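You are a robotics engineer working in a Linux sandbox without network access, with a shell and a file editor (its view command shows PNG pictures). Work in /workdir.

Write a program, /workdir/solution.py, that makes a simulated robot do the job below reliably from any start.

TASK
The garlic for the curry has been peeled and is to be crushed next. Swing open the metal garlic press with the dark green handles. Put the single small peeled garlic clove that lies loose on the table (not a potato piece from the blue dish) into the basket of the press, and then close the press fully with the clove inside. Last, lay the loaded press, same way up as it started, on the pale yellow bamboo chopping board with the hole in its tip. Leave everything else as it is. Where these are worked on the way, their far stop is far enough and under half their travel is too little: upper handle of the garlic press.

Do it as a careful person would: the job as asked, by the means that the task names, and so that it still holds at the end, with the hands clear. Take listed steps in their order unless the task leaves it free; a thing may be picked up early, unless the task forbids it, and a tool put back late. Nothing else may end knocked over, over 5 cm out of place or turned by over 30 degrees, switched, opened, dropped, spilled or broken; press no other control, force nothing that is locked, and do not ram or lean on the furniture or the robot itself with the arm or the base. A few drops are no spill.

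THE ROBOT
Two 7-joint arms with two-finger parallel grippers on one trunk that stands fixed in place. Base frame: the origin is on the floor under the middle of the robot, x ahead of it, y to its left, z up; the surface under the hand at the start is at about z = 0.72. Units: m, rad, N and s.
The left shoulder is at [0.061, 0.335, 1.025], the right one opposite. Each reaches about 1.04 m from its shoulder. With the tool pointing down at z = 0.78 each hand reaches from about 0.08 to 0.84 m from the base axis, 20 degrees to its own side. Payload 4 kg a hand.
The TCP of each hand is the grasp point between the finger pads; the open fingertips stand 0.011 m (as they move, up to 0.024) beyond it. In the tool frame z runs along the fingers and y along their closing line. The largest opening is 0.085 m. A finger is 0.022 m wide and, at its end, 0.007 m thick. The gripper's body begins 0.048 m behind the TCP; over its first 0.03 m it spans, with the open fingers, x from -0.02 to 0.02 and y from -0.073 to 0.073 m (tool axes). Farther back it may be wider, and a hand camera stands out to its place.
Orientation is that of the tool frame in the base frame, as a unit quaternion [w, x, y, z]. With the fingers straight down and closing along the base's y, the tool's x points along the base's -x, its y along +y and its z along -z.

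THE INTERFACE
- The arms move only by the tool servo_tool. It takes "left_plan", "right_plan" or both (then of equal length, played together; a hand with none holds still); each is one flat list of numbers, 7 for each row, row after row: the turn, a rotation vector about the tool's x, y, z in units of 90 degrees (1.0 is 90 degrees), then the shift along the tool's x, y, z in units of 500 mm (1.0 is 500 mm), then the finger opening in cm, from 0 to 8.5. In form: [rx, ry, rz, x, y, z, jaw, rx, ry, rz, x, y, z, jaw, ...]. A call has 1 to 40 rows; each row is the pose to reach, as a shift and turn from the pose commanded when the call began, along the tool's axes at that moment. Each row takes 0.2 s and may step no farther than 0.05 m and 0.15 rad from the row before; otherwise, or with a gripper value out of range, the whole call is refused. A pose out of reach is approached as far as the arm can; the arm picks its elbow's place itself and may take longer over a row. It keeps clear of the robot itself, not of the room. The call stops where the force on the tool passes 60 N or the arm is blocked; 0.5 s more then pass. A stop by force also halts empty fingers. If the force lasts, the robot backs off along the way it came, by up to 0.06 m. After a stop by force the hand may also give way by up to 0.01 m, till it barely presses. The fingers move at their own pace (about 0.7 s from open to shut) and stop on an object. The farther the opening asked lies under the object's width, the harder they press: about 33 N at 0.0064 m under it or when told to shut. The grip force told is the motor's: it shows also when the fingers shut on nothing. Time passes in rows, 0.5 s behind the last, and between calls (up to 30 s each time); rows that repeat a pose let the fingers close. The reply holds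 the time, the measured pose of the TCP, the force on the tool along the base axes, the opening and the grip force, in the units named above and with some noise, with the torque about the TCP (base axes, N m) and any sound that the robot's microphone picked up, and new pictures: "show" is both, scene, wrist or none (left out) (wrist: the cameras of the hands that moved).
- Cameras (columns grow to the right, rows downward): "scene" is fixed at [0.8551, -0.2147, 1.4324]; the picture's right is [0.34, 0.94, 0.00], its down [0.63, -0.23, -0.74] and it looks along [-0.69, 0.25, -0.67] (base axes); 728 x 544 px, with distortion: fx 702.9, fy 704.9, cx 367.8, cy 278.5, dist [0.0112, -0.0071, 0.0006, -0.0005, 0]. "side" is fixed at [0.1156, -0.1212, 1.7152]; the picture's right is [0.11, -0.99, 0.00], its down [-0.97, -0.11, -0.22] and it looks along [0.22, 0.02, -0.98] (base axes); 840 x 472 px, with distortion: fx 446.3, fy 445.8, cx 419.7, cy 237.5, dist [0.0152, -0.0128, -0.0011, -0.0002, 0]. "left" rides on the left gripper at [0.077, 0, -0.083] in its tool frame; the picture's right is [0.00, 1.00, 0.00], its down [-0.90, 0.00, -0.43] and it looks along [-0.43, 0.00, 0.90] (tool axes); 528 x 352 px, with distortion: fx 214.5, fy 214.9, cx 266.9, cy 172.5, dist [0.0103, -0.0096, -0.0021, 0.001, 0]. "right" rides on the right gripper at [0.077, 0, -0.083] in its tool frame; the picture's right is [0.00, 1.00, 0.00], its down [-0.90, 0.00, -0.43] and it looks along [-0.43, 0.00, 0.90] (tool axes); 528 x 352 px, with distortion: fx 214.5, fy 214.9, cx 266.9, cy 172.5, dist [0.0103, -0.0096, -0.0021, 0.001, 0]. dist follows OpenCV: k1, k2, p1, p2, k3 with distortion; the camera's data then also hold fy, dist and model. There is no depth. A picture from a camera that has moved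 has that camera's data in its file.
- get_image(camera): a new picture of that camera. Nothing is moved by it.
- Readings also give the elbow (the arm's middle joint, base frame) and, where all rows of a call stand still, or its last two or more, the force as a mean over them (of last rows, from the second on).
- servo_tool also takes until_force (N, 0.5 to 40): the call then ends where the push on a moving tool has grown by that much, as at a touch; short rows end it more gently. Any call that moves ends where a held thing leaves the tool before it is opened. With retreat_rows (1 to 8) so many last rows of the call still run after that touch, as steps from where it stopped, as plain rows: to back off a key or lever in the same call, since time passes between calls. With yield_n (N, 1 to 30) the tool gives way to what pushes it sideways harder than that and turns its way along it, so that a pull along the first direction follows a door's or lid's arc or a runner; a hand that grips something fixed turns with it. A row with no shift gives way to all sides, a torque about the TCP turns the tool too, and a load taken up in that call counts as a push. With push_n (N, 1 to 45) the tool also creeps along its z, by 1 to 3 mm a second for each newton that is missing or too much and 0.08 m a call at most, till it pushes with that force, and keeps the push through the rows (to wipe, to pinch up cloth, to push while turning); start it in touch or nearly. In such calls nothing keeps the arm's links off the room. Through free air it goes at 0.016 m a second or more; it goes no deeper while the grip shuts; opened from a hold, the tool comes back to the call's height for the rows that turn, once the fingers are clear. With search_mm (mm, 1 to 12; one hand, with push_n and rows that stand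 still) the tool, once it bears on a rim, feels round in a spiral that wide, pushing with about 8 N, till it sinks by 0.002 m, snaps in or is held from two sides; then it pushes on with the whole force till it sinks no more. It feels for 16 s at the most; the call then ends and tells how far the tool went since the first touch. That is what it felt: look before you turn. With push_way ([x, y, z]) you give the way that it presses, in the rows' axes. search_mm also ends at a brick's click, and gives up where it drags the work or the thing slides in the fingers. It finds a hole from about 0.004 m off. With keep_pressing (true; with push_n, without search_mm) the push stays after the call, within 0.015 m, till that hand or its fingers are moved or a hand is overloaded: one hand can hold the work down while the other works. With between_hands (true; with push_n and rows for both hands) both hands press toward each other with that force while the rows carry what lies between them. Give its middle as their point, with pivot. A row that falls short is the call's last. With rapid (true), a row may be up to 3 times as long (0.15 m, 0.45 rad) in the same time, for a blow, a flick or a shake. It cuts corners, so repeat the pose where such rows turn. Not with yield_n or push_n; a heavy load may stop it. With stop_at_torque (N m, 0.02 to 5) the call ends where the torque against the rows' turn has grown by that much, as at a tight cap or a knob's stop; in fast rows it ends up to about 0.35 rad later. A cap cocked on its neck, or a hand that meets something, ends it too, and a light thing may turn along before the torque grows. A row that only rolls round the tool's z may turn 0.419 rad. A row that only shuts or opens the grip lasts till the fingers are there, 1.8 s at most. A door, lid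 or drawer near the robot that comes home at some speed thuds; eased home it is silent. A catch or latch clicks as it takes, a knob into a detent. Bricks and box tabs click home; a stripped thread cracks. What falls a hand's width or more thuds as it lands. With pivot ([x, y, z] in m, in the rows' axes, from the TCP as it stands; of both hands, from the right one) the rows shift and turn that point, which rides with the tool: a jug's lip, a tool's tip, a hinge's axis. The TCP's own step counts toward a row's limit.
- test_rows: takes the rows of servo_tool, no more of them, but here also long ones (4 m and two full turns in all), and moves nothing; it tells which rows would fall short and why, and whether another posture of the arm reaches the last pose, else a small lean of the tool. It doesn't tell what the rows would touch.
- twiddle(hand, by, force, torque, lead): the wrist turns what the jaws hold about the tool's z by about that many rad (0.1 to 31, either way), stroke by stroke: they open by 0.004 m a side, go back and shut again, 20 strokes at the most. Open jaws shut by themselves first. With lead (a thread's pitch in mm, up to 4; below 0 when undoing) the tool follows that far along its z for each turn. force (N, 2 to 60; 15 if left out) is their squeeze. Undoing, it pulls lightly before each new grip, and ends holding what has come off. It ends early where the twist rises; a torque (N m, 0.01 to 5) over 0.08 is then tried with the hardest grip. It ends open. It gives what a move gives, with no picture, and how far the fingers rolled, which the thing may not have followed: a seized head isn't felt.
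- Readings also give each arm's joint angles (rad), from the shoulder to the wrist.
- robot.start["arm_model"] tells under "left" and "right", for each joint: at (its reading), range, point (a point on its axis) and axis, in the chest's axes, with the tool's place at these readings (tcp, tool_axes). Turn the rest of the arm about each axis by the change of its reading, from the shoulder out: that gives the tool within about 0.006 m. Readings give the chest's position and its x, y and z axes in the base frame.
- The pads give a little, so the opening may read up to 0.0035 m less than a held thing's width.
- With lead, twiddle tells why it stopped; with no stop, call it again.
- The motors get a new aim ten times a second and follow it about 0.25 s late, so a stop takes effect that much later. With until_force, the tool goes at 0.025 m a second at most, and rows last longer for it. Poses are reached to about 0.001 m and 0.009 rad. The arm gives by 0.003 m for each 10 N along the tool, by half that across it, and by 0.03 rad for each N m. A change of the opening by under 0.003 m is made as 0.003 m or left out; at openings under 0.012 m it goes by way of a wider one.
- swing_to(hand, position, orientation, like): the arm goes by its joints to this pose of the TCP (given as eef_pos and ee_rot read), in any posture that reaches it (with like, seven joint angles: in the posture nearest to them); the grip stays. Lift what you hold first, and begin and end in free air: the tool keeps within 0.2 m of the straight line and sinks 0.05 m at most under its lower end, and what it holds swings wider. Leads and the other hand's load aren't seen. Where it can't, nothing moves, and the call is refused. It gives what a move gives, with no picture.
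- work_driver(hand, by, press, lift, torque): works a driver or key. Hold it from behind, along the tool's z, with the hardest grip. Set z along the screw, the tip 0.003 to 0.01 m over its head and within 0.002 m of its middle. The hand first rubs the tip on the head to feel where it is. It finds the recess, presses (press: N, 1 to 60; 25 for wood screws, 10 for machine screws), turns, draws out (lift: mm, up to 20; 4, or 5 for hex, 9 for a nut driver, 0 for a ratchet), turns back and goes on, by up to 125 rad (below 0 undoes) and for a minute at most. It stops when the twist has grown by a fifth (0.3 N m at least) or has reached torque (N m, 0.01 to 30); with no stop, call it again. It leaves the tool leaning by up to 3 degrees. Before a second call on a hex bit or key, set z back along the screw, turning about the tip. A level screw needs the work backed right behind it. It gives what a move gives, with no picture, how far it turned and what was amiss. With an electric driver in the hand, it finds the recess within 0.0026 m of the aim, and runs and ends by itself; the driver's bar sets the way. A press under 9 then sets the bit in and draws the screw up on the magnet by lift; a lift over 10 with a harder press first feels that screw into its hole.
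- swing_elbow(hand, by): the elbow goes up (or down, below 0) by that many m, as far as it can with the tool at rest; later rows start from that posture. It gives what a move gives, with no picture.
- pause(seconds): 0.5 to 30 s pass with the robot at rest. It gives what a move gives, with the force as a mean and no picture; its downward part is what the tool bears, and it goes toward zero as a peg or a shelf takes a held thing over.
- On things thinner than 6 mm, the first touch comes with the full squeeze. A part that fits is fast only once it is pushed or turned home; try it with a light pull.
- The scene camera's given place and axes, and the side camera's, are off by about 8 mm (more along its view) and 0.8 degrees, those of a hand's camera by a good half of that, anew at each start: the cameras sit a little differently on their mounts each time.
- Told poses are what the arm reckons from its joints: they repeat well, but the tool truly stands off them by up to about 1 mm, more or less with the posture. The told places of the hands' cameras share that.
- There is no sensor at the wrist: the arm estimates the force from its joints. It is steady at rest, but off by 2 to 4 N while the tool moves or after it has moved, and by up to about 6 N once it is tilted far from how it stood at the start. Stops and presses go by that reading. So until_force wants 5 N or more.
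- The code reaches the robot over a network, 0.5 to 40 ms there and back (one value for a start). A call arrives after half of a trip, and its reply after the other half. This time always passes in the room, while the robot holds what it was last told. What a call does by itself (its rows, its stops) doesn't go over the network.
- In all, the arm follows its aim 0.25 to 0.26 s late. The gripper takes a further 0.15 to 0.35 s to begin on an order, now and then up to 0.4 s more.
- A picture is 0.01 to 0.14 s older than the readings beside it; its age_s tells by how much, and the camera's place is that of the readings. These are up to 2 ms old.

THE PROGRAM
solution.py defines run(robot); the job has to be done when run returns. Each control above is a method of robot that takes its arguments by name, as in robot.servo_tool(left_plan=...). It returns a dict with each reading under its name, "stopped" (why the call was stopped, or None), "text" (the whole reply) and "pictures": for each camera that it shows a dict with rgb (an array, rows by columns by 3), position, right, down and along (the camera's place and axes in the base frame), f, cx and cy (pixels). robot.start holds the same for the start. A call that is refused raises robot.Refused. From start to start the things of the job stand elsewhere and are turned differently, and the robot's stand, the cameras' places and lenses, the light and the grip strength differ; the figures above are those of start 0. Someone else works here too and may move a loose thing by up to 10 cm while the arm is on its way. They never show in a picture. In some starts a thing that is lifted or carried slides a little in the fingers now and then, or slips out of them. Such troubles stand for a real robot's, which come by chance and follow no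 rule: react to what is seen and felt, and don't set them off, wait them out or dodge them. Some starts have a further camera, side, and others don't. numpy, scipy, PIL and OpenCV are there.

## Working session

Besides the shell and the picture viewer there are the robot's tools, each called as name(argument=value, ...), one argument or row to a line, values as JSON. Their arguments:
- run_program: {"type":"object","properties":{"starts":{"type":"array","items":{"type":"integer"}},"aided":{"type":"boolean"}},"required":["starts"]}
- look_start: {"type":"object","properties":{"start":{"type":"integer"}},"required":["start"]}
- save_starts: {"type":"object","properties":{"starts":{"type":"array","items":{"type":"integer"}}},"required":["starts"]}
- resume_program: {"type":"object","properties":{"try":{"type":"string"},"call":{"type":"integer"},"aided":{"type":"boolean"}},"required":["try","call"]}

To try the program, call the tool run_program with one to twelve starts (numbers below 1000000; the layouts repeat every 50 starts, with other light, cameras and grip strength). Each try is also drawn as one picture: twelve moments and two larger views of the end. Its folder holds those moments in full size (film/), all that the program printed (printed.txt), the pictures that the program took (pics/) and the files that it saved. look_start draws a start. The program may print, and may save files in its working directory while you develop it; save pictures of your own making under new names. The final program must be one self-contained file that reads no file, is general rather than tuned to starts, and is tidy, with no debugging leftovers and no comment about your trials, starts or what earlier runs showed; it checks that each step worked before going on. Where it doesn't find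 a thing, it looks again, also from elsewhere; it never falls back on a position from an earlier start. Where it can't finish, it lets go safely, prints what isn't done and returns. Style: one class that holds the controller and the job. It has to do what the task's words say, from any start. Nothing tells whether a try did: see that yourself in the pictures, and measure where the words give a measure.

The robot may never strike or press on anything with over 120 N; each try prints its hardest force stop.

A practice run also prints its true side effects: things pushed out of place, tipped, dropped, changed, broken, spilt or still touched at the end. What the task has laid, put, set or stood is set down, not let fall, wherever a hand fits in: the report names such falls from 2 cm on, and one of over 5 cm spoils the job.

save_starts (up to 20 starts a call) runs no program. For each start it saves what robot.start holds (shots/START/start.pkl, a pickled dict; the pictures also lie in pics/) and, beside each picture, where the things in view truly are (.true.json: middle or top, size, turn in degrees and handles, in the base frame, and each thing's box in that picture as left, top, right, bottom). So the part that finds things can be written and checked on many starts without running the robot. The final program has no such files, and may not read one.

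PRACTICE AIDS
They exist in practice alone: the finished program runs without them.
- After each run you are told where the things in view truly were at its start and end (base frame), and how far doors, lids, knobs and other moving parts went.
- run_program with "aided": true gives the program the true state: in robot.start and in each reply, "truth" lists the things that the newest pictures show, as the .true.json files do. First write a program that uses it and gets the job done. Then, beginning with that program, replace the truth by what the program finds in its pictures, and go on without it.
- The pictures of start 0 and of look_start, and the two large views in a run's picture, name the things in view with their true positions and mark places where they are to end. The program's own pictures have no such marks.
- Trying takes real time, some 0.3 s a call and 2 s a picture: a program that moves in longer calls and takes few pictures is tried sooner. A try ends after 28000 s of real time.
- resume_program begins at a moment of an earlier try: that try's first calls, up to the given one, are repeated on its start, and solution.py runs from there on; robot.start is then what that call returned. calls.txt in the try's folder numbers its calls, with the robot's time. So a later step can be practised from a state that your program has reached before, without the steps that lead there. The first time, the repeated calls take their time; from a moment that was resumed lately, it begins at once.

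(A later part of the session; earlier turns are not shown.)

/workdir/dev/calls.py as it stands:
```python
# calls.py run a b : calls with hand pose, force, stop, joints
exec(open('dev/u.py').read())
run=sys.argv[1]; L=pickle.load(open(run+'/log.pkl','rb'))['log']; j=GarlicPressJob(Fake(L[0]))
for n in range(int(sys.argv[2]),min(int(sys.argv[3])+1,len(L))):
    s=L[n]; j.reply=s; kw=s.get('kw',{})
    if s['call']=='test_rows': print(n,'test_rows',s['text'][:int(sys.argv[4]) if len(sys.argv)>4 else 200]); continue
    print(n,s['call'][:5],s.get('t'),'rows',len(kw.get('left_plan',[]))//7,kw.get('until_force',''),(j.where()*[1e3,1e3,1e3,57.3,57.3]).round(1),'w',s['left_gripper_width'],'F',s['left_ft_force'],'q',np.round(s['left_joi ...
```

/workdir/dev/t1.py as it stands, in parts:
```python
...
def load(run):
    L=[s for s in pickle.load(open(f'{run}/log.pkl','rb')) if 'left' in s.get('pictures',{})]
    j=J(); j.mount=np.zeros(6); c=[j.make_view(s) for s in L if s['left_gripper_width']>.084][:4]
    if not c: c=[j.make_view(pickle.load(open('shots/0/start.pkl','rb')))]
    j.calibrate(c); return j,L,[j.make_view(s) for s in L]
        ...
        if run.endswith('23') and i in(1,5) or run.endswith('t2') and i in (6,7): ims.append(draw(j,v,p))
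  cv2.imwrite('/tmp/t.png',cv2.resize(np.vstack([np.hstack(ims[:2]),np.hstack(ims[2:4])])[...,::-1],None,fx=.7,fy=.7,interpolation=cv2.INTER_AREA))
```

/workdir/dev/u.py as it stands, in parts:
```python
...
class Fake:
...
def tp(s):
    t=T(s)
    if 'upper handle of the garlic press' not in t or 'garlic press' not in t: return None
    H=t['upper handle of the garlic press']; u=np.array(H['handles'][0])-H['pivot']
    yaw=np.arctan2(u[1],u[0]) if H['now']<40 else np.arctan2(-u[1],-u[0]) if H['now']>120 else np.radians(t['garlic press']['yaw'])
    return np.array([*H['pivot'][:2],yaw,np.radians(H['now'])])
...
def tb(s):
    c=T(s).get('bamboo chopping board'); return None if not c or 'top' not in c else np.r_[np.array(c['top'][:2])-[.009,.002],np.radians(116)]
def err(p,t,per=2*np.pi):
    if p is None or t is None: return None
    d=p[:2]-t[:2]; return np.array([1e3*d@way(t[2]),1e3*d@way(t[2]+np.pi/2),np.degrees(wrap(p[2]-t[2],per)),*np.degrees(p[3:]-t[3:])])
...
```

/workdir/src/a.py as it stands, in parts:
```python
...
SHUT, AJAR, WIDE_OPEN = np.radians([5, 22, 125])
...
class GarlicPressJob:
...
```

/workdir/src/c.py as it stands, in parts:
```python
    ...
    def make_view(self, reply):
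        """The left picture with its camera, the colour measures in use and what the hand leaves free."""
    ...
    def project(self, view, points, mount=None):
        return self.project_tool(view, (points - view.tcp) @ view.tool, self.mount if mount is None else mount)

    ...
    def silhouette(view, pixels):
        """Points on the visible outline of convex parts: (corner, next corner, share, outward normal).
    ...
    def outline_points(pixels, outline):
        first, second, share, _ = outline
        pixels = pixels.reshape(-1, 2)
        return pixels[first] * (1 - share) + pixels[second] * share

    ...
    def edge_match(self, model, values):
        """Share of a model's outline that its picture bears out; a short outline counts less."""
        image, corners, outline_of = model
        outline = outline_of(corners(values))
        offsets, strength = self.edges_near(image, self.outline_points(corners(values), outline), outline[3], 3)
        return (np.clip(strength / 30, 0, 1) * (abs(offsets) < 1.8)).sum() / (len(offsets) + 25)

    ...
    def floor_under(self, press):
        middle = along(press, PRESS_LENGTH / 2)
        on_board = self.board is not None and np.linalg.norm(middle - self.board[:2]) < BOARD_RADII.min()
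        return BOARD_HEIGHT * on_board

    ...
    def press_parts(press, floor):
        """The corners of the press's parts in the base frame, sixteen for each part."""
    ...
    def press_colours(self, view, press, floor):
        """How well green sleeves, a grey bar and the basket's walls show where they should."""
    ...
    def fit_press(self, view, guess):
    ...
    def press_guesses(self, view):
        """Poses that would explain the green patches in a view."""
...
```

```bash
cd /workdir; python3 - <<'EOF'
import pickle,numpy as np,glob
L=pickle.load(open('/workdir/runs/024_start0/log.pkl','rb'))['log']
for n in (35,36,37): print(L[n]['text']); print()
print(np.array(L[36]['kw']['left_plan']).reshape(-1,7).round(4))
for j in L[0]['arm_model']['left'] if isinstance(L[0]['arm_model']['left'],list) else L[0]['arm_model']['left'].items(): print(j)
for n in range(40):
    s=pickle.load(open(f'shots/{n}/start.pkl','rb')); print(n,np.round(s['left_eef_pos'],2),np.round(s['left_joint angles'],2),np.round(s['right_eef_pos'],2),np.round(s['right_joint angles'],2))
EOF
python3 dev/calls.py runs/024_start2 0 31 100
```

```text
t: 49.5
left_eef_pos: [0.3555, -0.0059, 0.7683]
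left_ee_rot: [-0.001, 0.818, 0.575, -0.003]
left_ft_force: [0.6, 0.9, 0.0]
left_wrist_torque: [-0.16, -0.01, -0.06]
left_gripper_width: 0.0227
left_gripper_force: 32.5
left_joint angles: [1.178, 0.763, 0.508, 1.861, -0.579, 0.674, -1.546]
left_elbow: [0.178, 0.0618, 1.327]
right_eef_pos: [0.3301, -0.5205, 1.1201]
right_ee_rot: [0.0, 0.0, 1.0, 0.0]
right_ft_force: [-2.0, 0.1, -1.2]
right_wrist_torque: [-0.02, -0.4, 0.05]
right_gripper_width: 0.0853
right_gripper_force: 0.1
right_joint angles: [-1.635, 0.665, -1.899, 1.555, 0.641, 1.784, 2.953]
right_elbow: [0.03, -0.5839, 1.36]
left joints allow a turn about the tool's z of: [6.109, -1.92]
chest position: [0.0, -0.0, 1.0248]
chest axes: [[1.0, 0.0, 0.0], [0.0, 1.0, 0.0], [0.0, 0.0, 1.0]]

t: 50.6
left_eef_pos: [0.3553, -0.0057, 0.7683]
left_ee_rot: [-0.002, 0.819, 0.574, -0.003]
left_ft_force: [-1.0, 1.8, 1.9]
left_wrist_torque: [-0.18, -0.11, -0.05]
left_gripper_width: 0.0227
left_gripper_force: 32.4
left_joint angles: [1.178, 0.763, 0.506, 1.861, -0.579, 0.674, -1.546]
left_elbow: [0.178, 0.0618, 1.327]
right_eef_pos: [0.3301, -0.5205, 1.1201]
right_ee_rot: [0.0, 0.0, 1.0, 0.0]
right_ft_force: [-1.8, -0.1, -1.0]
right_wrist_torque: [-0.01, -0.35, 0.15]
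right_gripper_width: 0.0853
right_gripper_force: 0.0
right_joint angles: [-1.635, 0.665, -1.899, 1.555, 0.641, 1.784, 2.953]
right_elbow: [0.03, -0.5839, 1.36]
left joints allow a turn about the tool's z of: [6.109, -1.92]
chest position: [0.0, -0.0, 1.0248]
chest axes: [[1.0, 0.0, 0.0], [0.0, 1.0, 0.0], [0.0, 0.0, 1.0]]
stopped in row 3 (left hand): the force on the tool changed by as much as was asked; the commanded pose now lies on the row's line, as far along as the tool got

t: 51.8
left_eef_pos: [0.3557, -0.0059, 0.7682]
left_ee_rot: [0.002, 0.819, 0.573, -0.001]
left_ft_force: [0.1, 0.8, 0.2]
left_wrist_torque: [-0.12, -0.03, -0.09]
left_gripper_width: 0.0227
left_gripper_force: 32.7
left_joint angles: [1.182, 0.761, 0.506, 1.866, -0.579, 0.661, -1.546]
left_elbow: [0.1771, 0.062, 1.327]
right_eef_pos: [0.3301, -0.5205, 1.1201]
right_ee_rot: [0.0, 0.0, 1.0, 0.0]
right_ft_force: [-2.4, 0.2, -0.8]
right_wrist_torque: [-0.13, -0.49, 0.09]
right_gripper_width: 0.0853
right_gripper_force: 0.1
right_joint angles: [-1.635, 0.665, -1.899, 1.555, 0.641, 1.784, 2.953]
right_elbow: [0.03, -0.5839, 1.36]
left joints allow a turn about the tool's z of: [6.109, -1.92]
chest position: [0.0, -0.0, 1.0248]
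chest axes: [[1.0, 0.0, 0.0], [0.0, 1.0, 0.0], [0.0, 0.0, 1.0]]
stopped in row 3 (left hand): the force on the tool changed by as much as was asked; the commanded pose now lies on the row's line, as far along as the tool got

[[-3.20e-03  4.00e-04  4.00e-04 -0.00e+00 -1.00e-04  6.90e-03  1.20e+00]
 [-3.20e-03  8.00e-04  8.00e-04 -0.00e+00 -2.00e-04  1.39e-02  1.20e+00]
 [-3.20e-03  1.20e-03  1.20e-03 -0.00e+00 -3.00e-04  2.08e-02  1.20e+00]
 [-3.20e-03  1.60e-03  1.60e-03 -0.00e+00 -4.00e-04  2.78e-02  1.20e+00]
 [-3.20e-03  2.00e-03  1.90e-03 -0.00e+00 -5.00e-04  3.47e-02  1.20e+00]
 [-3.20e-03  2.40e-03  2.30e-03 -0.00e+00 -5.00e-04  4.16e-02  1.20e+00]
 [-3.20e-03  2.40e-03  2.30e-03 -0.00e+00 -5.00e-04  4.16e-02  1.20e+00]]
('at', [0.22951, 0.3749, -0.44262, 1.39766, 0.15952, 1.40551, 2.46859])
('range', [[-3.05433, 3.05433], [-2.19911, 2.19911], [-3.05433, 3.05433], [0.03491, 2.53073], [-3.05433, 3.05433], [-2.04204, 2.04204], [-3.05433, 3.05433]])
('point', [[0.06, 0.33, -0.1284], [0.0612, 0.3352, 0.0], [0.1377, 0.3239, 0.1958], [0.2089, 0.3014, 0.3925], [0.3661, 0.1684, 0.359], [0.4477, 0.1033, 0.3415], [0.4475, 0.1033, 0.174]])
('axis', [[0.0, 0.0, -1.0], [0.2275, 0.9738, 0.0], [0.3566, -0.0833, 0.9306], [0.5936, 0.7893, -0.1568], [0.7721, -0.6136, -0.1657], [0.6222, 0.7829, -0.0001], [-0.0009, 0.0006, -1.0]])
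('slides', [False, False, False, False, False, False, False])
('tcp', [0.4473, 0.1033, 0.032])
('tool_axes', [[-1.0, -0.0015, 0.0009], [-0.0015, 1.0, 0.0006], [-0.0009, 0.0006, -1.0]])
0 [0.45 0.1  1.06] [ 0.23  0.38 -0.44  1.4   0.16  1.4   2.47] [ 0.46 -0.29  1.06] [-0.73  0.56 -1.39  1.52  0.56  1.51  2.48]
1 [0.41 0.2  1.1 ] [-0.21  0.2  -0.67  1.52  0.12  1.47  2.67] [ 0.51 -0.18  1.02] [-0.18  0.55 -0.83  1.38  0.4   1.39  2.49]
2 [0.5  0.21 1.05] [-0.22  0.46 -0.76  1.38  0.31  1.43  2.61] [ 0.49 -0.22  1.04] [-0.41  0.55 -1.08  1.44  0.48  1.44  2.47]
3 [0.46 0.29 1.09] [-0.13  0.23 -0.3   1.47  0.07  1.44  2.97] [ 0.45 -0.09  1.1 ] [ 0.3   0.38 -0.38  1.25  0.14  1.54  2.47]
4 [0.5  0.21 1.06] [-0.19  0.46 -0.74  1.35  0.3   1.45  2.61] [ 0.52 -0.16  1.03] [-0.04  0.54 -0.67  1.31  0.33  1.4   2.52]
5 [0.45 0.31 1.1 ] [-0.81  0.69 -1.69  1.46  0.69  1.74  2.37] [ 0.43 -0.16  1.12] [-0.11  0.31 -0.78  1.34  0.22  1.58  2.5 ]
6 [0.48 0.26 1.07] [-0.13  0.31 -0.42  1.43  0.13  1.43  2.84] [ 0.44 -0.15  1.11] [ 0.04  0.3  -0.58  1.34  0.16  1.56  2.54]
7 [0.43 0.15 1.1 ] [ 0.06  0.29 -0.53  1.39  0.14  1.5   2.56] [ 0.5  -0.21  1.06] [-0.26  0.5  -0.88  1.36  0.38  1.46  2.54]
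8 [0.48 0.25 1.05] [ 2.45 -0.66  1.66  1.53  0.65  1.55  2.35] [ 0.5  -0.21  1.05] [-0.31  0.53 -0.97  1.38  0.43  1.46  2.5 ]
9 [0.44 0.13 1.06] [ 0.02  0.37 -0.67  1.45  0.22  1.4   2.44] [ 0.46 -0.29  1.06] [-0.76  0.56 -1.42  1.53  0.56  1.52  2.48]
10 [0.45 0.07 1.08] [ 0.36  0.41 -0.35  1.26  0.14  1.49  2.45] [ 0.43 -0.34  1.11] [ 2.06 -0.56  1.42  1.54  0.55  1.68  2.54]
11 [0.42 0.18 1.08] [-0.13  0.26 -0.68  1.52  0.17  1.42  2.58] [ 0.44 -0.14  1.06] [-0.04  0.36 -0.72  1.46  0.24  1.41  2.45]
12 [0.45 0.31 1.09] [ 2.23 -0.72  1.35  1.54  0.71  1.74  2.33] [ 0.44 -0.13  1.1 ] [ 0.15  0.33 -0.49  1.34  0.15  1.51  2.51]
13 [0.42 0.18 1.09] [-0.08  0.25 -0.62  1.48  0.15  1.45  2.6 ] [ 0.49 -0.24  1.03] [-0.46  0.54 -1.09  1.5   0.49  1.39  2.48]
14 [0.47 0.27 1.07] [-0.54  0.43 -1.05  1.45  0.37  1.48  2.63] [ 0.44 -0.12  1.05] [ 0.04  0.4  -0.7   1.43  0.26  1.4   2.4 ]
15 [0.43 0.17 1.09] [ 0.    0.26 -0.54  1.46  0.13  1.46  2.6 ] [ 0.49 -0.23  1.06] [-0.42  0.54 -1.12  1.38  0.48  1.51  2.48]
16 [0.46 0.3  1.09] [ 2.27 -0.65  1.48  1.52  0.65  1.66  2.4 ] [ 0.37 -0.05  1.04] [ 0.58  0.29 -0.19  1.55  0.06  1.31  2.36]
17 [0.49 0.35 1.04] [ 0.7   0.46  1.15  1.52 -0.42  1.44 -2.67] [ 0.52 -0.17  1.03] [-0.14  0.55 -0.82  1.34  0.4   1.42  2.48]
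18 [0.43 0.17 1.07] [-0.02  0.26 -0.56  1.53  0.14  1.39  2.59] [ 0.48 -0.25  1.05] [-0.47  0.48 -1.04  1.47  0.42  1.43  2.56]
19 [0.5  0.22 1.03] [-0.12  0.41 -0.55  1.46  0.22  1.33  2.7 ] [ 0.48 -0.26  1.08] [-0.54  0.48 -1.16  1.4   0.44  1.54  2.56]
20 [0.51 0.19 1.02] [-0.12  0.49 -0.66  1.42  0.3   1.34  2.58] [ 0.41 -0.2   1.09] [-0.52  0.38 -1.25  1.51  0.36  1.52  2.41]
21 [0.45 0.11 1.08] [ 0.22  0.36 -0.44  1.34  0.15  1.48  2.48] [ 0.44 -0.32  1.11] [-0.87  0.48 -1.45  1.44  0.48  1.63  2.61]
22 [0.42 0.18 1.09] [-0.08  0.24 -0.61  1.5   0.14  1.44  2.61] [ 0.5  -0.22  1.05] [-0.34  0.5  -0.95  1.4   0.4   1.44  2.54]
23 [0.47 0.27 1.09] [-0.38  0.35 -0.77  1.4   0.24  1.49  2.76] [ 0.43 -0.15  1.1 ] [-0.01  0.3  -0.63  1.4   0.18  1.5   2.53]
24 [0.46 0.29 1.08] [-0.74  0.52 -1.36  1.47  0.51  1.56  2.54] [ 0.52 -0.15  1.03] [-0.07  0.56 -0.76  1.3   0.38  1.43  2.48]
25 [0.45 0.11 1.08] [ 0.22  0.36 -0.45  1.36  0.15  1.46  2.49] [ 0.39 -0.25  1.12] [ 2.14 -0.44  1.36  1.58  0.43  1.65  2.38]
26 [0.5  0.21 1.06] [-0.16  0.44 -0.67  1.36  0.26  1.44  2.64] [ 0.51 -0.19  1.02] [-0.2   0.53 -0.82  1.41  0.39  1.36  2.51]
27 [0.44 0.14 1.1 ] [ 0.11  0.3  -0.5   1.36  0.14  1.52  2.55] [ 0.4  -0.22  1.12] [-0.63  0.34 -1.31  1.48  0.32  1.57  2.48]
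28 [0.44 0.13 1.12] [ 0.14  0.31 -0.48  1.3   0.14  1.56  2.54] [ 0.43 -0.17  1.12] [-0.06  0.26 -0.64  1.37  0.15  1.56  2.58]
29 [0.52 0.15 1.03] [ 0.09  0.51 -0.47  1.3   0.23  1.39  2.59] [ 0.46 -0.3   1.06] [-0.78  0.61 -1.49  1.55  0.61  1.54  2.44]
30 [0.48 0.25 1.08] [-0.39  0.42 -0.9   1.39  0.33  1.48  2.65] [ 0.44 -0.14  1.12] [ 0.08  0.31 -0.56  1.31  0.16  1.57  2.52]
31 [0.48 0.26 1.03] [-0.14  0.33 -0.43  1.53  0.14  1.31  2.83] [ 0.44 -0.13  1.04] [ 0.03  0.36 -0.64  1.5   0.22  1.35  2.46]
32 [0.47 0.28 1.02] [-0.4   0.36 -0.73  1.61  0.25  1.27  2.77] [ 0.43 -0.16  1.1 ] [-0.01  0.29 -0.61  1.39  0.17  1.51  2.54]
33 [0.43 0.15 1.1 ] [ 0.12  0.28 -0.44  1.39  0.12  1.5   2.58] [ 0.4  -0.23  1.11] [-0.72  0.44 -1.53  1.51  0.44  1.61  2.36]
34 [0.44 0.13 1.1 ] [-0.01  0.35 -0.73  1.34  0.23  1.53  2.45] [ 0.45 -0.31  1.07] [-0.83  0.58 -1.51  1.53  0.58  1.57  2.48]
35 [0.44 0.13 1.08] [ 0.04  0.34 -0.62  1.4   0.2   1.47  2.48] [ 0.46 -0.28  1.09] [-0.68  0.48 -1.27  1.44  0.46  1.55  2.58]
36 [0.49 0.24 1.02] [-0.27  0.42 -0.7   1.52  0.28  1.3   2.68] [ 0.43 -0.16  1.11] [ 0.02  0.28 -0.57  1.36  0.15  1.54  2.56]
37 [0.51 0.19 1.02] [-0.06  0.47 -0.58  1.4   0.26  1.34  2.62] [ 0.42 -0.19  1.1 ] [-0.42  0.31 -1.06  1.47  0.27  1.52  2.5 ]
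38 [0.4  0.23 1.1 ] [-0.74  0.47 -1.57  1.55  0.47  1.59  2.32] [ 0.49 -0.23  1.06] [-0.43  0.54 -1.12  1.39  0.48  1.5   2.48]
39 [0.45 0.08 1.04] [ 0.35  0.41 -0.34  1.37  0.14  1.39  2.45] [ 0.46 -0.29  1.08] [-0.73  0.59 -1.47  1.46  0.59  1.6   2.45]
0 start 0.0 rows 0  [500.3 212.1 333.8   0.1   0. ] w 0.0853 F [0.0, 0.0, 0.0] q [-0.22, 0.46, -0.76, 1.38, 0.31, 1.43, 2.61]  
1 servo 3.2 rows 0  [500.3 212.1 333.8   0.    0. ] w 0.0853 F [-0.1, -0.2, 0.2] q [-0.22, 0.46, -0.76, 1.38, 0.31, 1.43, 2.61]  
2 servo 5.7 rows 10  [329.5 160.  280.1   0.1   0. ] w 0.0853 F [1.3, 1.9, 0.8] q [-0.22, 0.15, -0.88, 1.91, 0.13, 1.13, 2.43]  
3 get_i None rows 0  [329.5 160.  280.1   0.1   0. ] w 0.0853 F [1.3, 1.9, 0.8] q [-0.22, 0.15, -0.88, 1.91, 0.13, 1.13, 2.43]  ('P', array([315.,  36., -96.,  -0.]))
4 servo 8.7 rows 12  [330.1 -89.9 279.7   0.1   0. ] w 0.0853 F [-1.0, 2.1, -0.4] q [0.56, 0.61, -0.79, 1.34, 0.43, 1.36, 1.8]  
5 get_i None rows 0  [330.1 -89.9 279.7   0.1   0. ] w 0.0853 F [-1.0, 2.1, -0.4] q [0.56, 0.61, -0.79, 1.34, 0.43, 1.36, 1.8]  ('P', array([315.,  36., -96.,  -0.]))
6 servo 14.6 rows 27  [470.1 -71.1 280.  177.4  -0.1] w 0.0853 F [-1.6, 0.7, 0.5] q [0.76, 0.67, -0.02, 1.04, 0.01, 1.43, -0.73]  
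7 get_i None rows 0  [470.1 -71.1 280.  177.4  -0.1] w 0.0853 F [-1.6, 0.7, 0.5] q [0.76, 0.67, -0.02, 1.04, 0.01, 1.43, -0.73]  ('P', array([315.,  36., -96.,  -0.]))
8 servo 17.6 rows 12  [469.7 190.8 280.8 177.8   0.3] w 0.0853 F [-0.2, -0.5, 0.5] q [0.34, 0.33, 0.02, 1.6, -0.0, 1.2, -0.28]  
9 get_i None rows 0  [469.7 190.8 280.8 177.8   0.3] w 0.0853 F [-0.2, -0.5, 0.5] q [0.34, 0.33, 0.02, 1.6, -0.0, 1.2, -0.28]  ('P', array([315.,  36., -96.,  -0.]))
10 test_rows every row is in reach
11 test_rows every row is in reach
12 servo 24.7 rows 18  [302.8 -62.7 160.6  83.8  -0.3] w 0.034 F [0.2, 1.0, 1.1] q [0.75, 0.58, -0.41, 1.69, 0.27, 0.93, 0.42]  
13 get_i None rows 0  [302.8 -62.7 160.6  83.8  -0.3] w 0.034 F [0.2, 1.0, 1.1] q [0.75, 0.58, -0.41, 1.69, 0.27, 0.93, 0.42]  ('P', array([315.,  36., -96.,  -0.]))
14 servo 26.2 rows 4  [304.2 -64.1  94.8  83.8   0.2] w 0.034 F [-0.2, 0.1, -0.1] q [0.78, 0.69, -0.36, 1.76, 0.33, 0.76, 0.37]  
15 get_i None rows 0  [304.2 -64.1  94.8  83.8   0.2] w 0.034 F [-0.2, 0.1, -0.1] q [0.78, 0.69, -0.36, 1.76, 0.33, 0.76, 0.37]  ('P', array([364.,  24., -93.,  -0.]))
16 test_rows every row is in reach
17 test_rows every row is in reach
18 servo 29.5 rows 11  [359.3 -77.3 159.5  87.3   0.2] w 0.034 F [-0.9, 1.7, 0.7] q [0.7, 0.66, -0.39, 1.54, 0.27, 1.0, 0.46]  
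19 get_i None rows 0  [359.3 -77.3 159.5  87.3   0.2] w 0.034 F [-0.9, 1.7, 0.7] q [0.7, 0.66, -0.39, 1.54, 0.27, 1.0, 0.46]  ('P', array([364.,  24., -93.,  -0.]))
20 servo 31.1 rows 4  [359.8 -76.4  95.1  86.7  -0. ] w 0.034 F [-0.5, 1.0, 1.3] q [0.72, 0.75, -0.35, 1.61, 0.32, 0.84, 0.43]  
21 get_i None rows 0  [359.8 -76.4  95.1  86.7  -0. ] w 0.034 F [-0.5, 1.0, 1.3] q [0.72, 0.75, -0.35, 1.61, 0.32, 0.84, 0.43]  ('P', array([364.,  24., -93.,  -0.]))
22 servo 32.3 rows 2  [359.4 -78.3  75.6  87.3  -0.3] w 0.034 F [-0.3, 2.0, 1.3] q [0.73, 0.79, -0.34, 1.61, 0.33, 0.81, 0.41]  
23 servo 34.9 rows 8 11.0 [360.2 -77.2  27.1  87.3   0.4] w 0.034 F [0.2, 1.0, 0.2] q [0.74, 0.87, -0.31, 1.64, 0.36, 0.69, 0.39]  
24 servo 36.1 rows 1  [360.2 -77.2  27.4  86.8   0.4] w 0.0232 F [0.0, 1.8, 2.8] q [0.74, 0.87, -0.31, 1.64, 0.36, 0.69, 0.4]  
25 servo 38.9 rows 11  [344.5 -15.6  48.   70.5  -0.2] w 0.0232 F [-0.5, 0.3, -1.9] q [0.63, 0.76, -0.38, 1.84, 0.46, 0.63, 0.62]  
26 servo 40.8 rows 7 11.0 [344.7 -16.2  27.6  69.9   0.2] w 0.0228 F [0.1, 2.0, 2.2] q [0.64, 0.8, -0.36, 1.85, 0.48, 0.57, 0.61]  
27 servo 41.9 rows 1  [344.7 -16.4  26.6  69.9   0.1] w 0.0344 F [-1.0, 0.9, 1.7] q [0.64, 0.8, -0.36, 1.85, 0.48, 0.57, 0.61]  
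28 servo 43.5 rows 5  [344.8 -15.9  77.5  70.1   0.2] w 0.0344 F [0.8, 1.6, -2.4] q [0.6, 0.71, -0.42, 1.83, 0.43, 0.7, 0.65]  
29 servo 44.8 rows 4  [345.3 -16.5 159.5  69.9  -0.1] w 0.0344 F [-0.2, 0.9, -0.8] q [0.54, 0.58, -0.51, 1.73, 0.34, 0.92, 0.73]  
30 get_i None rows 0  [345.3 -16.5 159.5  69.9  -0.1] w 0.0344 F [-0.2, 0.9, -0.8] q [0.54, 0.58, -0.51, 1.73, 0.34, 0.92, 0.73]  ('P', array([ 379.,   79., -110.,   -0.]))
31 test_rows left hand would fall short: row 6, 7, 8, 9, 12, 13, 14, 15, 16 (row 6: joint 6, 7 at its end (1 is a
```

```bash
cd /workdir; cp solution.py /tmp/sol_keep.py; cat > solution.py <<'EOF'
import numpy as np
def run(robot):
    def show():
        r=robot.get_image(camera="left"); robot.get_image(camera="scene")
        for t in r['truth']:
            if 'press' in t['name']: print({k:v for k,v in t.items() if k!='box'})
    show()
    for i in range(5):
        r=robot.servo_tool(left_plan=[0,0,0,0,0,0.004,1.2]*3)
        print(r['left_eef_pos'],r['left_ft_force'],r['left_wrist_torque'],r['left_gripper_width'],r['stopped'])
    show()
EOF
sed -n 33,38p runs/024_start0/calls.txt
```

```text
33 43.8 s servo_tool
34 45.1 s servo_tool
35 49.5 s servo_tool
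36 50.6 s servo_tool
37 51.8 s servo_tool
38 52.9 s servo_tool
```

resume_program(
  try="024_start0",
  call=35,
  aided=true,
)

```text
start 0: the program ran to its end; ended at 55 s after 9 calls; force stops 0; side effects: garlic press lever is still touched; picture: runs/025_start0/film.png
truly, at the start (base frame, m): upper handle of the garlic press middle [0.349, -0.057, 0.752], turned to -0.0 degrees (shut 0.0, open 125.0); peeled garlic clove middle [0.233, -0.169, 0.725], turned -69.0 degrees; basket of the garlic press top [0.414, -0.077, 0.726], turned 163.0 degrees; garlic press middle [0.359, -0.06, 0.738], turned 163.0 degrees; bamboo chopping board top [0.478, 0.189, 0.73], turned 90.0 degrees; rice cooker COOK key middle [0.584, -0.489, 0.86], slid to -0.0 (shut 0.0, open 0.002); rice cooker lid middle [0.425, -0.56, 0.901], turned to -0.0 degrees (shut 0.0, open 92.0); rice cooker OFF key middle [0.584, -0.514, 0.86], slid to -0.0 (shut 0.0, open 0.002); onion skin middle [0.53, 0.013, 0.751], turned 86.0 degrees; piece of carrot middle [0.399, -0.304, 0.737], turned -25.0 degrees; piece of carrot middle [0.403, -0.341, 0.738], turned 112.0 degrees; carrot peeling middle [0.54, 0.052, 0.746], turned 94.0 degrees; piece of potato middle [0.533, -0.295, 0.735], turned -87.0 degrees; carrot peeling middle [0.547, 0.061, 0.743], turned 91.0 degrees; blue dish middle [0.545, -0.325, 0.743], turned 90.0 degrees; piece of potato middle [0.516, -0.337, 0.734], turned -41.0 degrees
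truly, at the end (base frame, m): upper handle of the garlic press middle [0.359, 0.001, 0.752], turned to -0.0 degrees (shut 0.0, open 125.0); peeled garlic clove middle [0.233, -0.169, 0.725], turned -69.0 degrees; basket of the garlic press top [0.382, 0.065, 0.726], turned -110.0 degrees; garlic press middle [0.362, 0.01, 0.738], turned -110.0 degrees; bamboo chopping board top [0.478, 0.189, 0.73], turned 90.0 degrees; block of curry roux middle [0.362, -0.171, 0.733], turned 90.0 degrees; onion skin middle [0.53, 0.013, 0.751], turned 86.0 degrees; block of curry roux middle [0.329, -0.171, 0.733], turned 90.0 degrees; onion end middle [0.529, -0.04, 0.726], turned 110.0 degrees; roux tray middle [0.345, -0.19, 0.73], turned 90.0 degrees; carrot peeling middle [0.54, 0.052, 0.746], turned 94.0 degrees; onion skin middle [0.546, 0.032, 0.744], turned 90.0 degrees; carrot peeling middle [0.547, 0.061, 0.743], turned 91.0 degrees; block of curry roux middle [0.362, -0.209, 0.733], turned 90.0 degrees; block of curry roux middle [0.329, -0.209, 0.733], turned 90.0 degrees; folded paper box middle [0.564, 0.0, 0.74], turned 79.0 degrees
truly, parts that move: upper handle of the garlic press turns from 0 (shut) to 125 (open) degrees: -0 at the start, -0 to -0 on the way, -0 at the end; rice cooker COOK key slides from 0 (shut) to 2 (open) mm: -0 at the start, -0 to -0 on the way, -0 at the end; rice cooker lid turns from 0 (shut) to 92 (open) degrees: -0 at the start, -0 to -0 on the way, -0 at the end; rice cooker OFF key slides from 0 (shut) to 2 (open) mm: -0 at the start, -0 to -0 on the way, -0 at the end; rice cooker WARM key slides from 0 (shut) to 2 (open) mm: -0 at the start, -0 to -0 on the way, -0 at the end
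{'name': 'upper handle of the garlic press', 'centre': [0.359, 0.001, 0.752], 'handles': [[0.341, -0.048, 0.754]], 'moves': 'turns', 'axis': [-0.94, 0.34, 0.01], 'pivot': [0.391, 0.091, 0.75], 'now': -0.0, 'shut_open': [0.0, 125.0]}
{'name': 'basket of the garlic press', 'top': [0.382, 0.065, 0.726], 'size': [0.037, 0.025], 'yaw': -110.0}
{'name': 'garlic press', 'centre': [0.362, 0.01, 0.738], 'size': [0.184, 0.032, 0.036], 'yaw': -110.0, 'tilt': 0, 'foot_top_z': [0.72, 0.756]}
[0.3556, -0.0059, 0.7682] [-0.3, 1.7, 4.3] [-0.11, -0.02, -0.05] 0.0227 None
[0.3556, -0.0059, 0.7682] [-1.2, 2.6, 8.7] [-0.08, -0.04, -0.07] 0.0227 None
[0.3557, -0.006, 0.7682] [-2.1, 3.7, 13.0] [-0.06, -0.06, -0.04] 0.0227 None
[0.3557, -0.006, 0.7682] [-2.8, 4.4, 17.4] [0.0, -0.03, -0.03] 0.0227 None
[0.3558, -0.0061, 0.7681] [-3.6, 5.3, 21.7] [0.05, 0.0, -0.02] 0.0227 None
{'name': 'upper handle of the garlic press', 'centre': [0.359, 0.001, 0.752], 'handles': [[0.341, -0.048, 0.754]], 'moves': 'turns', 'axis': [-0.94, 0.34, 0.0], 'pivot': [0.391, 0.091, 0.75], 'now': -0.0, 'shut_open': [0.0, 125.0]}
{'name': 'basket of the garlic press', 'top': [0.382, 0.065, 0.726], 'size': [0.037, 0.025], 'yaw': -110.0}
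{'name': 'garlic press', 'centre': [0.362, 0.01, 0.738], 'size': [0.184, 0.032, 0.036], 'yaw': -110.0, 'tilt': 0, 'foot_top_z': [0.72, 0.756]}
```

```bash
cd /workdir; cat > solution.py <<'EOF'
import numpy as np
def run(robot):
    def show(q):
        r=robot.get_image(camera="left")
        t={t['name']:t for t in r['truth']}
        p=t.get('garlic press',{}); h=t.get('upper handle of the garlic press',{})
        print(q['t'],q['left_eef_pos'],q['left_ft_force'],q['left_gripper_width'],q['left_gripper_force'],p.get('centre'),p.get('tilt'),h.get('now'),q['stopped'],q['text'].split('\n')[-1][:60] if 'chest' not in q['text'].split('\n')[-1] else '')
    for i in range(3):
        show(robot.servo_tool(left_plan=[0,0,0,0,0,-0.024,1.2]*2))
    for i in range(6):
        show(robot.servo_tool(left_plan=[0,0,0,0,0.02*(-1)**i,0,1.2]*3))
EOF
```

```text
(no output)
```

resume_program(
  try="024_start0",
  call=34,
  aided=true,
)

```text
start 0: the program ran to its end; ended at 55 s after 18 calls; force stops 0; side effects: garlic press lever is still touched; picture: runs/026_start0/film.png
truly, at the start (base frame, m): upper handle of the garlic press middle [0.349, -0.057, 0.752], turned to -0.0 degrees (shut 0.0, open 125.0); peeled garlic clove middle [0.233, -0.169, 0.725], turned -69.0 degrees; basket of the garlic press top [0.414, -0.077, 0.726], turned 163.0 degrees; garlic press middle [0.359, -0.06, 0.738], turned 163.0 degrees; bamboo chopping board top [0.478, 0.189, 0.73], turned 90.0 degrees; rice cooker COOK key middle [0.584, -0.489, 0.86], slid to -0.0 (shut 0.0, open 0.002); rice cooker lid middle [0.425, -0.56, 0.901], turned to -0.0 degrees (shut 0.0, open 92.0); rice cooker OFF key middle [0.584, -0.514, 0.86], slid to -0.0 (shut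 0.0, open 0.002); onion skin middle [0.53, 0.013, 0.751], turned 86.0 degrees; piece of carrot middle [0.399, -0.304, 0.737], turned -25.0 degrees; piece of carrot middle [0.403, -0.341, 0.738], turned 112.0 degrees; carrot peeling middle [0.54, 0.052, 0.746], turned 94.0 degrees; piece of potato middle [0.533, -0.295, 0.735], turned -87.0 degrees; carrot peeling middle [0.547, 0.061, 0.743], turned 91.0 degrees; blue dish middle [0.545, -0.325, 0.743], turned 90.0 degrees; piece of potato middle [0.516, -0.337, 0.734], turned -41.0 degrees
truly, at the end (base frame, m): upper handle of the garlic press middle [0.38, -0.005, 0.763], turned to 3.5 degrees (shut 0.0, open 125.0); peeled garlic clove middle [0.233, -0.169, 0.725], turned -69.0 degrees; basket of the garlic press top [0.446, -0.029, 0.735], turned 160.0 degrees; garlic press middle [0.391, -0.009, 0.743], turned 160.0 degrees; bamboo chopping board top [0.478, 0.189, 0.73], turned 90.0 degrees; onion skin middle [0.53, 0.013, 0.751], turned 86.0 degrees; onion end middle [0.529, -0.04, 0.726], turned 110.0 degrees; block of curry roux middle [0.362, -0.171, 0.733], turned 90.0 degrees; carrot peeling middle [0.54, 0.052, 0.746], turned 94.0 degrees; onion skin middle [0.546, 0.032, 0.744], turned 90.0 degrees; block of curry roux middle [0.329, -0.171, 0.733], turned 90.0 degrees; carrot peeling middle [0.547, 0.061, 0.743], turned 91.0 degrees; folded paper box middle [0.564, 0.0, 0.74], turned 79.0 degrees; roux tray middle [0.345, -0.19, 0.73], turned 90.0 degrees; outer onion layer middle [0.577, 0.043, 0.751], turned 90.0 degrees; block of curry roux middle [0.362, -0.209, 0.733], turned 90.0 degrees
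truly, parts that move: upper handle of the garlic press turns from 0 (shut) to 125 (open) degrees: -0 at the start, -0 to 3.7 on the way, 3.5 at the end; rice cooker COOK key slides from 0 (shut) to 2 (open) mm: -0 at the start, -0 to -0 on the way, -0 at the end; rice cooker lid turns from 0 (shut) to 92 (open) degrees: -0 at the start, -0 to -0 on the way, -0 at the end; rice cooker OFF key slides from 0 (shut) to 2 (open) mm: -0 at the start, -0 to -0 on the way, -0 at the end; rice cooker WARM key slides from 0 (shut) to 2 (open) mm: -0 at the start, -0 to -0 on the way, -0 at the end
46.0 [0.3737, -0.0026, 0.7591] [0.0, 1.2, -2.5] 0.0232 33.0 [0.391, -0.008, 0.75] 0 -0.0 None 
47.0 [0.3742, -0.003, 0.7725] [-1.4, 1.5, 3.2] 0.0227 32.5 [0.391, -0.009, 0.738] 0 -0.0 None 
47.9 [0.3739, -0.0027, 0.7833] [-1.0, 0.1, -3.0] 0.0227 32.9 [0.391, -0.009, 0.743] 3 3.6 None 
49.0 [0.3705, -0.0121, 0.7835] [-1.7, 1.1, -2.1] 0.0227 32.7 [0.388, -0.018, 0.743] 3 3.6 None 
50.1 [0.3738, -0.0026, 0.7834] [-0.7, -0.9, -2.6] 0.0227 32.5 [0.391, -0.009, 0.743] 3 3.6 None 
51.2 [0.3705, -0.0119, 0.7835] [-0.2, 0.3, -1.2] 0.0227 32.6 [0.388, -0.018, 0.744] 3 3.7 None 
52.3 [0.374, -0.0029, 0.7835] [0.0, 0.1, -1.2] 0.0227 32.9 [0.391, -0.009, 0.744] 3 3.6 None 
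53.4 [0.3708, -0.0121, 0.7828] [-1.5, -0.1, -0.5] 0.0227 32.3 [0.388, -0.018, 0.743] 3 3.4 None 
54.5 [0.3737, -0.0032, 0.7831] [-2.6, -0.1, -0.8] 0.0227 32.4 [0.391, -0.009, 0.743] 3 3.5 None
```

```bash
cd /workdir; cp /tmp/sol_keep.py solution.py; cat > dev/t6.py <<'EOF'
# t6.py run n... : all press hypotheses in a view, drawn
exec(open('dev/u.py').read())
run=sys.argv[1]; D=pickle.load(open(run+'/log.pkl','rb')); L=D['log']; j=GarlicPressJob(Fake(L[0])); j.mount=D['mount']
ims=[]
for n in map(int,sys.argv[2:]):
    s=L[n]; v=j.make_view(s); t=tp(s); j.board=tb(L[0]); print(n,'truth',t*[1e3,1e3,57.3,57.3])
    im=s['pictures']['left']['rgb'][...,::-1].copy(); im=cv2.resize(im,None,fx=1.4,fy=1.4); best=[]
    for g in [np.r_[t[:3],o] for o in (0,.7*AJAR,1.4*AJAR,WIDE_OPEN)]+list(j.press_guesses(v)):
        m,p=j.fit_press(v,g); fl=j.floor_under(g)
        model=(v.glow,lambda press:j.project(v,j.press_parts(press,fl)),partial(j.silhouette,v))
        if m>0.15: print('   %.2f edge %.2f col %.2f n %d'%(m,j.edge_match(model,p),j.press_colours(v,p,fl),len(model[2](model[1](p))[0])),err(p,t))
        best.append((m,p))
    p=max(best,key=lambda b:b[0])[1]; px=j.project(v,j.press_parts(p,j.floor_under(p)))
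    for q in j.outline_points(px,j.silhouette(v,px)): cv2.circle(im,tuple(np.round(q*1.4+.2).astype(int).tolist()),1,(255,255,0),-1)
    cv2.putText(im,str(n),(5,16),0,.6,(0,255,0),2); ims.append(im)
while len(ims)%2: ims.append(ims[0]*0)
cv2.imwrite('/tmp/t.png',np.vstack([np.hstack(ims[i:i+2]) for i in range(0,len(ims),2)]))
EOF
python3 dev/t6.py runs/024_start0 54 56 59 82
```

```text
54 truth [ 392.    97.  -109.9  125. ]
   0.56 edge 0.69 col 0.81 n 219 [   3.9   -3.4    1.5 -125. ]
   0.56 edge 0.74 col 0.81 n 220 [   2.8   -2.3    1.  -125. ]
   0.58 edge 0.70 col 0.88 n 218 [   7.    -2.7    1.2 -125. ]
   0.54 edge 0.62 col 0.87 n 222 [ 2.2 -0.7  0.4  0. ]
   0.47 edge 0.78 col 0.60 n 137 [ 270.9    1.6 -179.5 -125. ]
   0.56 edge 0.69 col 0.81 n 219 [   3.9   -3.4    1.5 -125. ]
   0.33 edge 0.40 col 0.83 n 95 [ -44.7   -6.4  174.  -125. ]
   0.31 edge 0.34 col 0.90 n 68 [-345.5   19.8   -4.  -125. ]
   0.19 edge 0.30 col 0.65 n 84 [-308.7   19.2   -4.9 -125. ]
   0.44 edge 0.80 col 0.60 n 145 [ 267.     1.2 -179.5 -125. ]
   0.25 edge 0.72 col 0.40 n 172 [ 245.1    0.8 -179.6 -125. ]
   0.53 edge 0.69 col 0.83 n 233 [  -9.4   -2.     0.8 -125. ]
   0.45 edge 0.63 col 0.77 n 203 [  22.1   -3.3    1.6 -125. ]
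   0.47 edge 0.60 col 0.86 n 125 [   4.8   -0.8 -179.6  -75.1]
   0.30 edge 0.51 col 0.67 n 129 [  2.3  -2.7 177.5 -98.8]
   0.21 edge 0.29 col 0.85 n 70 [-266.     6.9   -1.7 -104.3]
   0.45 edge 0.74 col 0.60 n 73 [ 266.9    1.3 -179.5    0. ]
   0.54 edge 0.62 col 0.87 n 222 [ 2.1 -0.7  0.4  0. ]
   0.22 edge 0.33 col 0.67 n 58 [-68.3  -6.1 173.5   0. ]
   0.17 edge 0.19 col 0.87 n 36 [-404.8   19.3   -2.5    0. ]
56 truth [ 392.    97.  -109.9  125. ]
   0.59 edge 0.70 col 0.83 n 220 [   4.2   -3.4    1.5 -125. ]
   0.55 edge 0.71 col 0.84 n 223 [   3.1   -2.1    0.9 -125. ]
   0.55 edge 0.71 col 0.83 n 220 [   3.9   -2.1    1.  -125. ]
   0.51 edge 0.60 col 0.85 n 224 [ 2.9 -0.7  0.4  0. ]
   0.46 edge 0.77 col 0.60 n 142 [ 271.2    1.  -179.7 -125. ]
   0.59 edge 0.70 col 0.83 n 220 [   4.2   -3.4    1.5 -125. ]
   0.31 edge 0.39 col 0.80 n 95 [ -43.9   -7.   174.2 -125. ]
   0.30 edge 0.33 col 0.90 n 67 [-345.4   16.5   -3.1 -125. ]
   0.15 edge 0.22 col 0.67 n 76 [-311.     7.8   -1.4 -125. ]
   0.42 edge 0.77 col 0.60 n 136 [ 275.9    1.2 -179.6 -125. ]
   0.35 edge 0.75 col 0.52 n 172 [ 246.6    1.2 -179.5 -125. ]
   0.53 edge 0.69 col 0.83 n 231 [  -9.    -2.     0.8 -125. ]
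   0.47 edge 0.62 col 0.81 n 201 [  22.4   -2.9    1.4 -125. ]
   0.38 edge 0.62 col 0.67 n 129 [   5.1   -0.6 -179.6  -76.6]
   0.35 edge 0.59 col 0.67 n 133 [  2.8  -1.5 179.4 -78.2]
   0.44 edge 0.73 col 0.60 n 75 [ 267.1    1.  -179.7    0. ]
   0.51 edge 0.60 col 0.85 n 224 [ 2.9 -0.7  0.4  0. ]
   0.16 edge 0.41 col 0.40 n 70 [-93.3   1.1 176.1   0. ]
   0.15 edge 0.18 col 0.87 n 38 [-402.3   17.5   -2.4    0. ]
59 truth [ 392.    97.  -109.9  125. ]
   0.48 edge 0.59 col 0.82 n 175 [  -2.8   -2.3    1.1 -125. ]
   0.40 edge 0.54 col 0.82 n 175 [  -2.8   -2.     0.9 -125. ]
   0.46 edge 0.58 col 0.79 n 170 [-2.6 -1.7  0.7  0. ]
   0.48 edge 0.57 col 0.83 n 176 [   1.1   -1.9    1.  -125. ]
   0.15 edge 0.34 col 0.56 n 202 [  37.7    2.6   -1.1 -125. ]
   0.46 edge 0.58 col 0.79 n 170 [-2.6 -1.7  0.7  0. ]
82 truth [ 392.    97.  -109.9  125. ]
   0.37 edge 0.46 col 0.79 n 143 [  -2.4   -0.2    0.6 -125. ]
   0.32 edge 0.43 col 0.83 n 126 [  -0.9    0.6    0.9 -112.7]
   0.35 edge 0.72 col 0.49 n 110 [-0.9 -0.2  0.2  0. ]
   0.21 edge 0.35 col 0.60 n 136 [ 282.3   -1.3 -179.7 -125. ]
   0.29 edge 0.34 col 0.87 n 127 [ 263.8   -1.5 -179.7 -125. ]
   0.30 edge 0.41 col 0.73 n 114 [  -2.4   -2.7    0.3 -125. ]
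   0.22 edge 0.31 col 0.72 n 138 [  16.5   -2.6    0.3 -125. ]
   0.54 edge 0.60 col 0.90 n 141 [ 265.6    0.9 -179.7    0. ]
   0.35 edge 0.72 col 0.49 n 110 [-0.9 -0.2  0.2  0. ]
```

View /tmp/t.png

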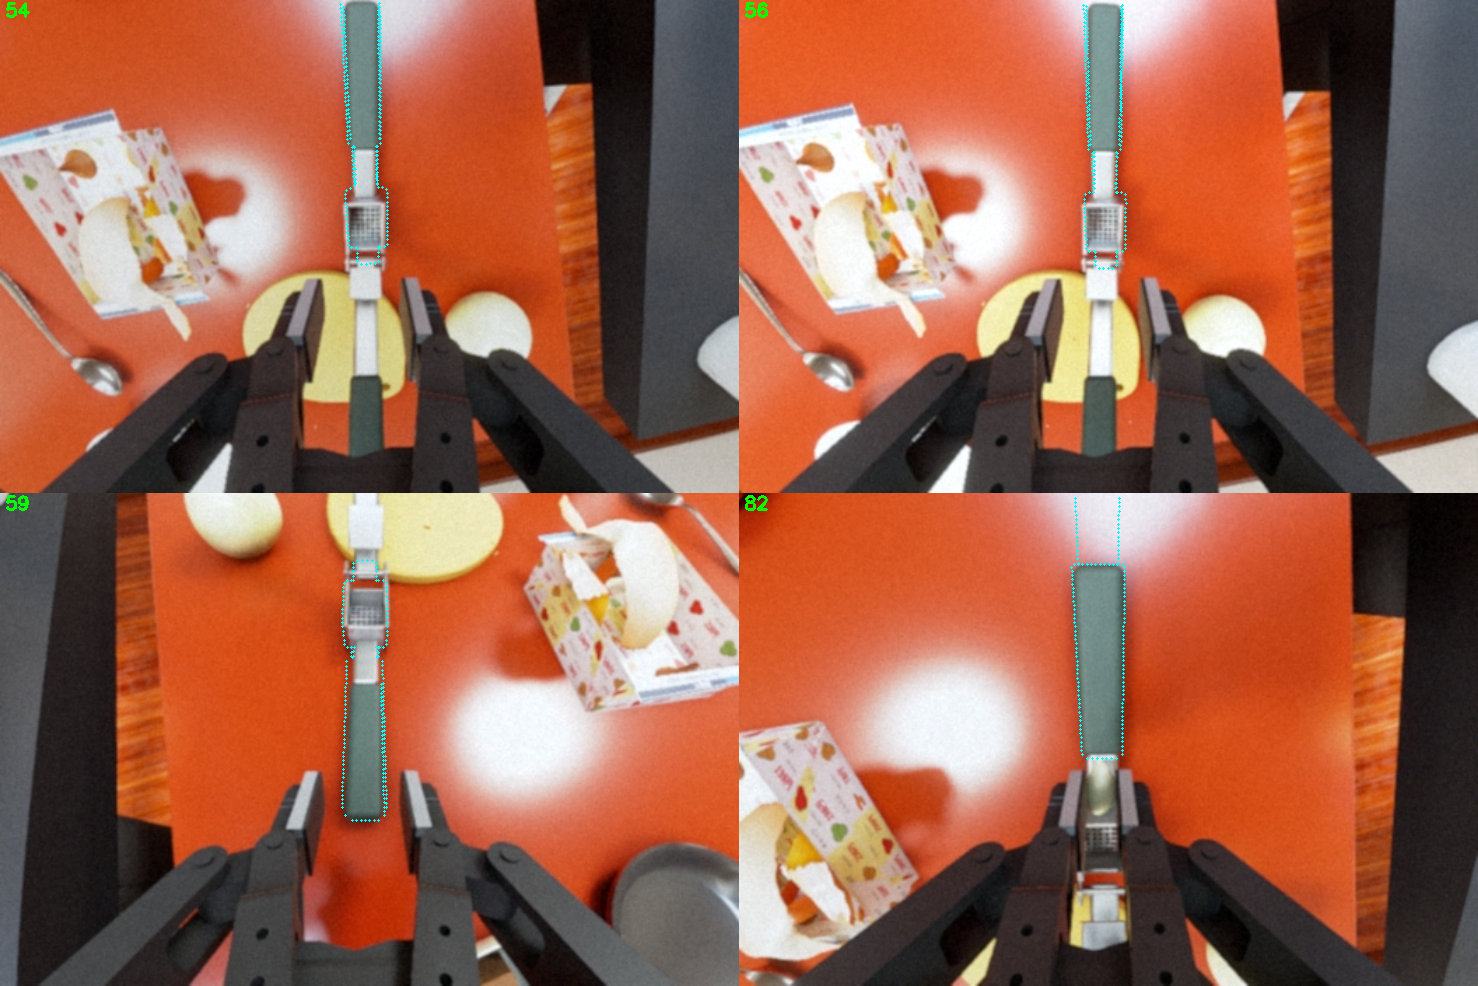

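```bash
cd /workdir; python3 dev/t6.py runs/023_start0 43 45 54 70
```

```text
43 truth [ 370.   256.  -104.4  125. ]
45 truth [ 370.   256.  -104.4  125. ]
   0.40 edge 0.56 col 0.72 n 118 [  -2.7   -3.4    1.1 -125. ]
   0.37 edge 0.57 col 0.72 n 118 [  -2.8   -2.9    0.9 -125. ]
   0.34 edge 0.56 col 0.69 n 118 [  -2.8   -3.4    1.1 -123.8]
   0.56 edge 0.62 col 0.90 n 159 [ 1.1 -1.1  0.1  0. ]
   0.24 edge 0.48 col 0.50 n 94 [ 256.8   -0.1 -179.7 -125. ]
   0.24 edge 0.53 col 0.45 n 96 [ 243.4    0.3 -179.5 -125. ]
   0.45 edge 0.52 col 0.86 n 121 [ -24.    -3.2    0.9 -125. ]
   0.40 edge 0.56 col 0.72 n 118 [  -2.8   -3.4    1.1 -125. ]
   0.44 edge 0.48 col 0.93 n 176 [  49.    -7.7  174.7 -125. ]
   0.17 edge 0.53 col 0.40 n 98 [ 226.2    0.8 -179.3 -125. ]
   0.20 edge 0.50 col 0.49 n 103 [ 199.4   -1.   179.9 -120.7]
   0.27 edge 0.50 col 0.62 n 134 [ -47.9    4.5   -2.  -125. ]
   0.37 edge 0.57 col 0.72 n 118 [  -3.    -3.     0.9 -125. ]
   0.16 edge 0.36 col 0.56 n 115 [ 37.7  -4.8 178.2 -83.6]
   0.16 edge 0.34 col 0.60 n 71 [-215.5   13.2   -5.6  -92.7]
   0.56 edge 0.62 col 0.90 n 159 [ 1.1 -1.1  0.1  0. ]
   0.19 edge 0.38 col 0.49 n 189 [  50.7   -2.7 -176.3    0. ]
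54 truth [ 370.   255.  -104.5   -0. ]
   0.53 edge 0.65 col 0.82 n 205 [-2.8 -2.7  0.7  0. ]
   0.55 edge 0.70 col 0.84 n 180 [-2.8 -2.1  0.4  3.4]
   0.37 edge 0.51 col 0.80 n 135 [-2.6 -2.1 -0.3 16.8]
   0.21 edge 0.35 col 0.61 n 169 [ -2.8  -2.8   1.2 125. ]
   0.53 edge 0.64 col 0.82 n 205 [-2.8 -2.8  0.7  0. ]
   0.55 edge 0.70 col 0.84 n 179 [-2.8 -2.1  0.4  3.4]
   0.49 edge 0.65 col 0.82 n 181 [-0.2 -2.2  0.4  3.3]
   0.28 edge 0.36 col 0.77 n 161 [-14.8  -3.1  -0.4 125. ]
   0.20 edge 0.33 col 0.60 n 169 [ -2.8  -3.3  -0.3 125. ]
70 truth [434. 272. -64.  -0.]
   0.69 edge 0.75 col 0.92 n 186 [-1.5 -0.1 -0.5  0. ]
   0.71 edge 0.79 col 0.94 n 167 [-1.  -0.3 -0.4  4.3]
   0.29 edge 0.48 col 0.68 n 140 [-1.7 -1.2  0.5 22.1]
   0.25 edge 0.36 col 0.69 n 182 [ -1.9  -0.8  -0.5 125. ]
   0.18 edge 0.48 col 0.37 n 194 [266.3  -2.  179.7   0. ]
   0.69 edge 0.75 col 0.92 n 186 [-1.5 -0.1 -0.5  0. ]
   0.19 edge 0.55 col 0.42 n 163 [ 272.2   -0.1 -179.4    9.8]
   0.71 edge 0.79 col 0.94 n 167 [-1.  -0.3 -0.4  4.3]
   0.58 edge 0.69 col 0.90 n 157 [-4.3 -0.5 -0.3  4.6]
   0.34 edge 0.40 col 0.84 n 173 [-12.6  -0.6   1.1 125. ]
   0.25 edge 0.36 col 0.69 n 182 [ -1.9  -0.8  -0.5 125. ]
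```

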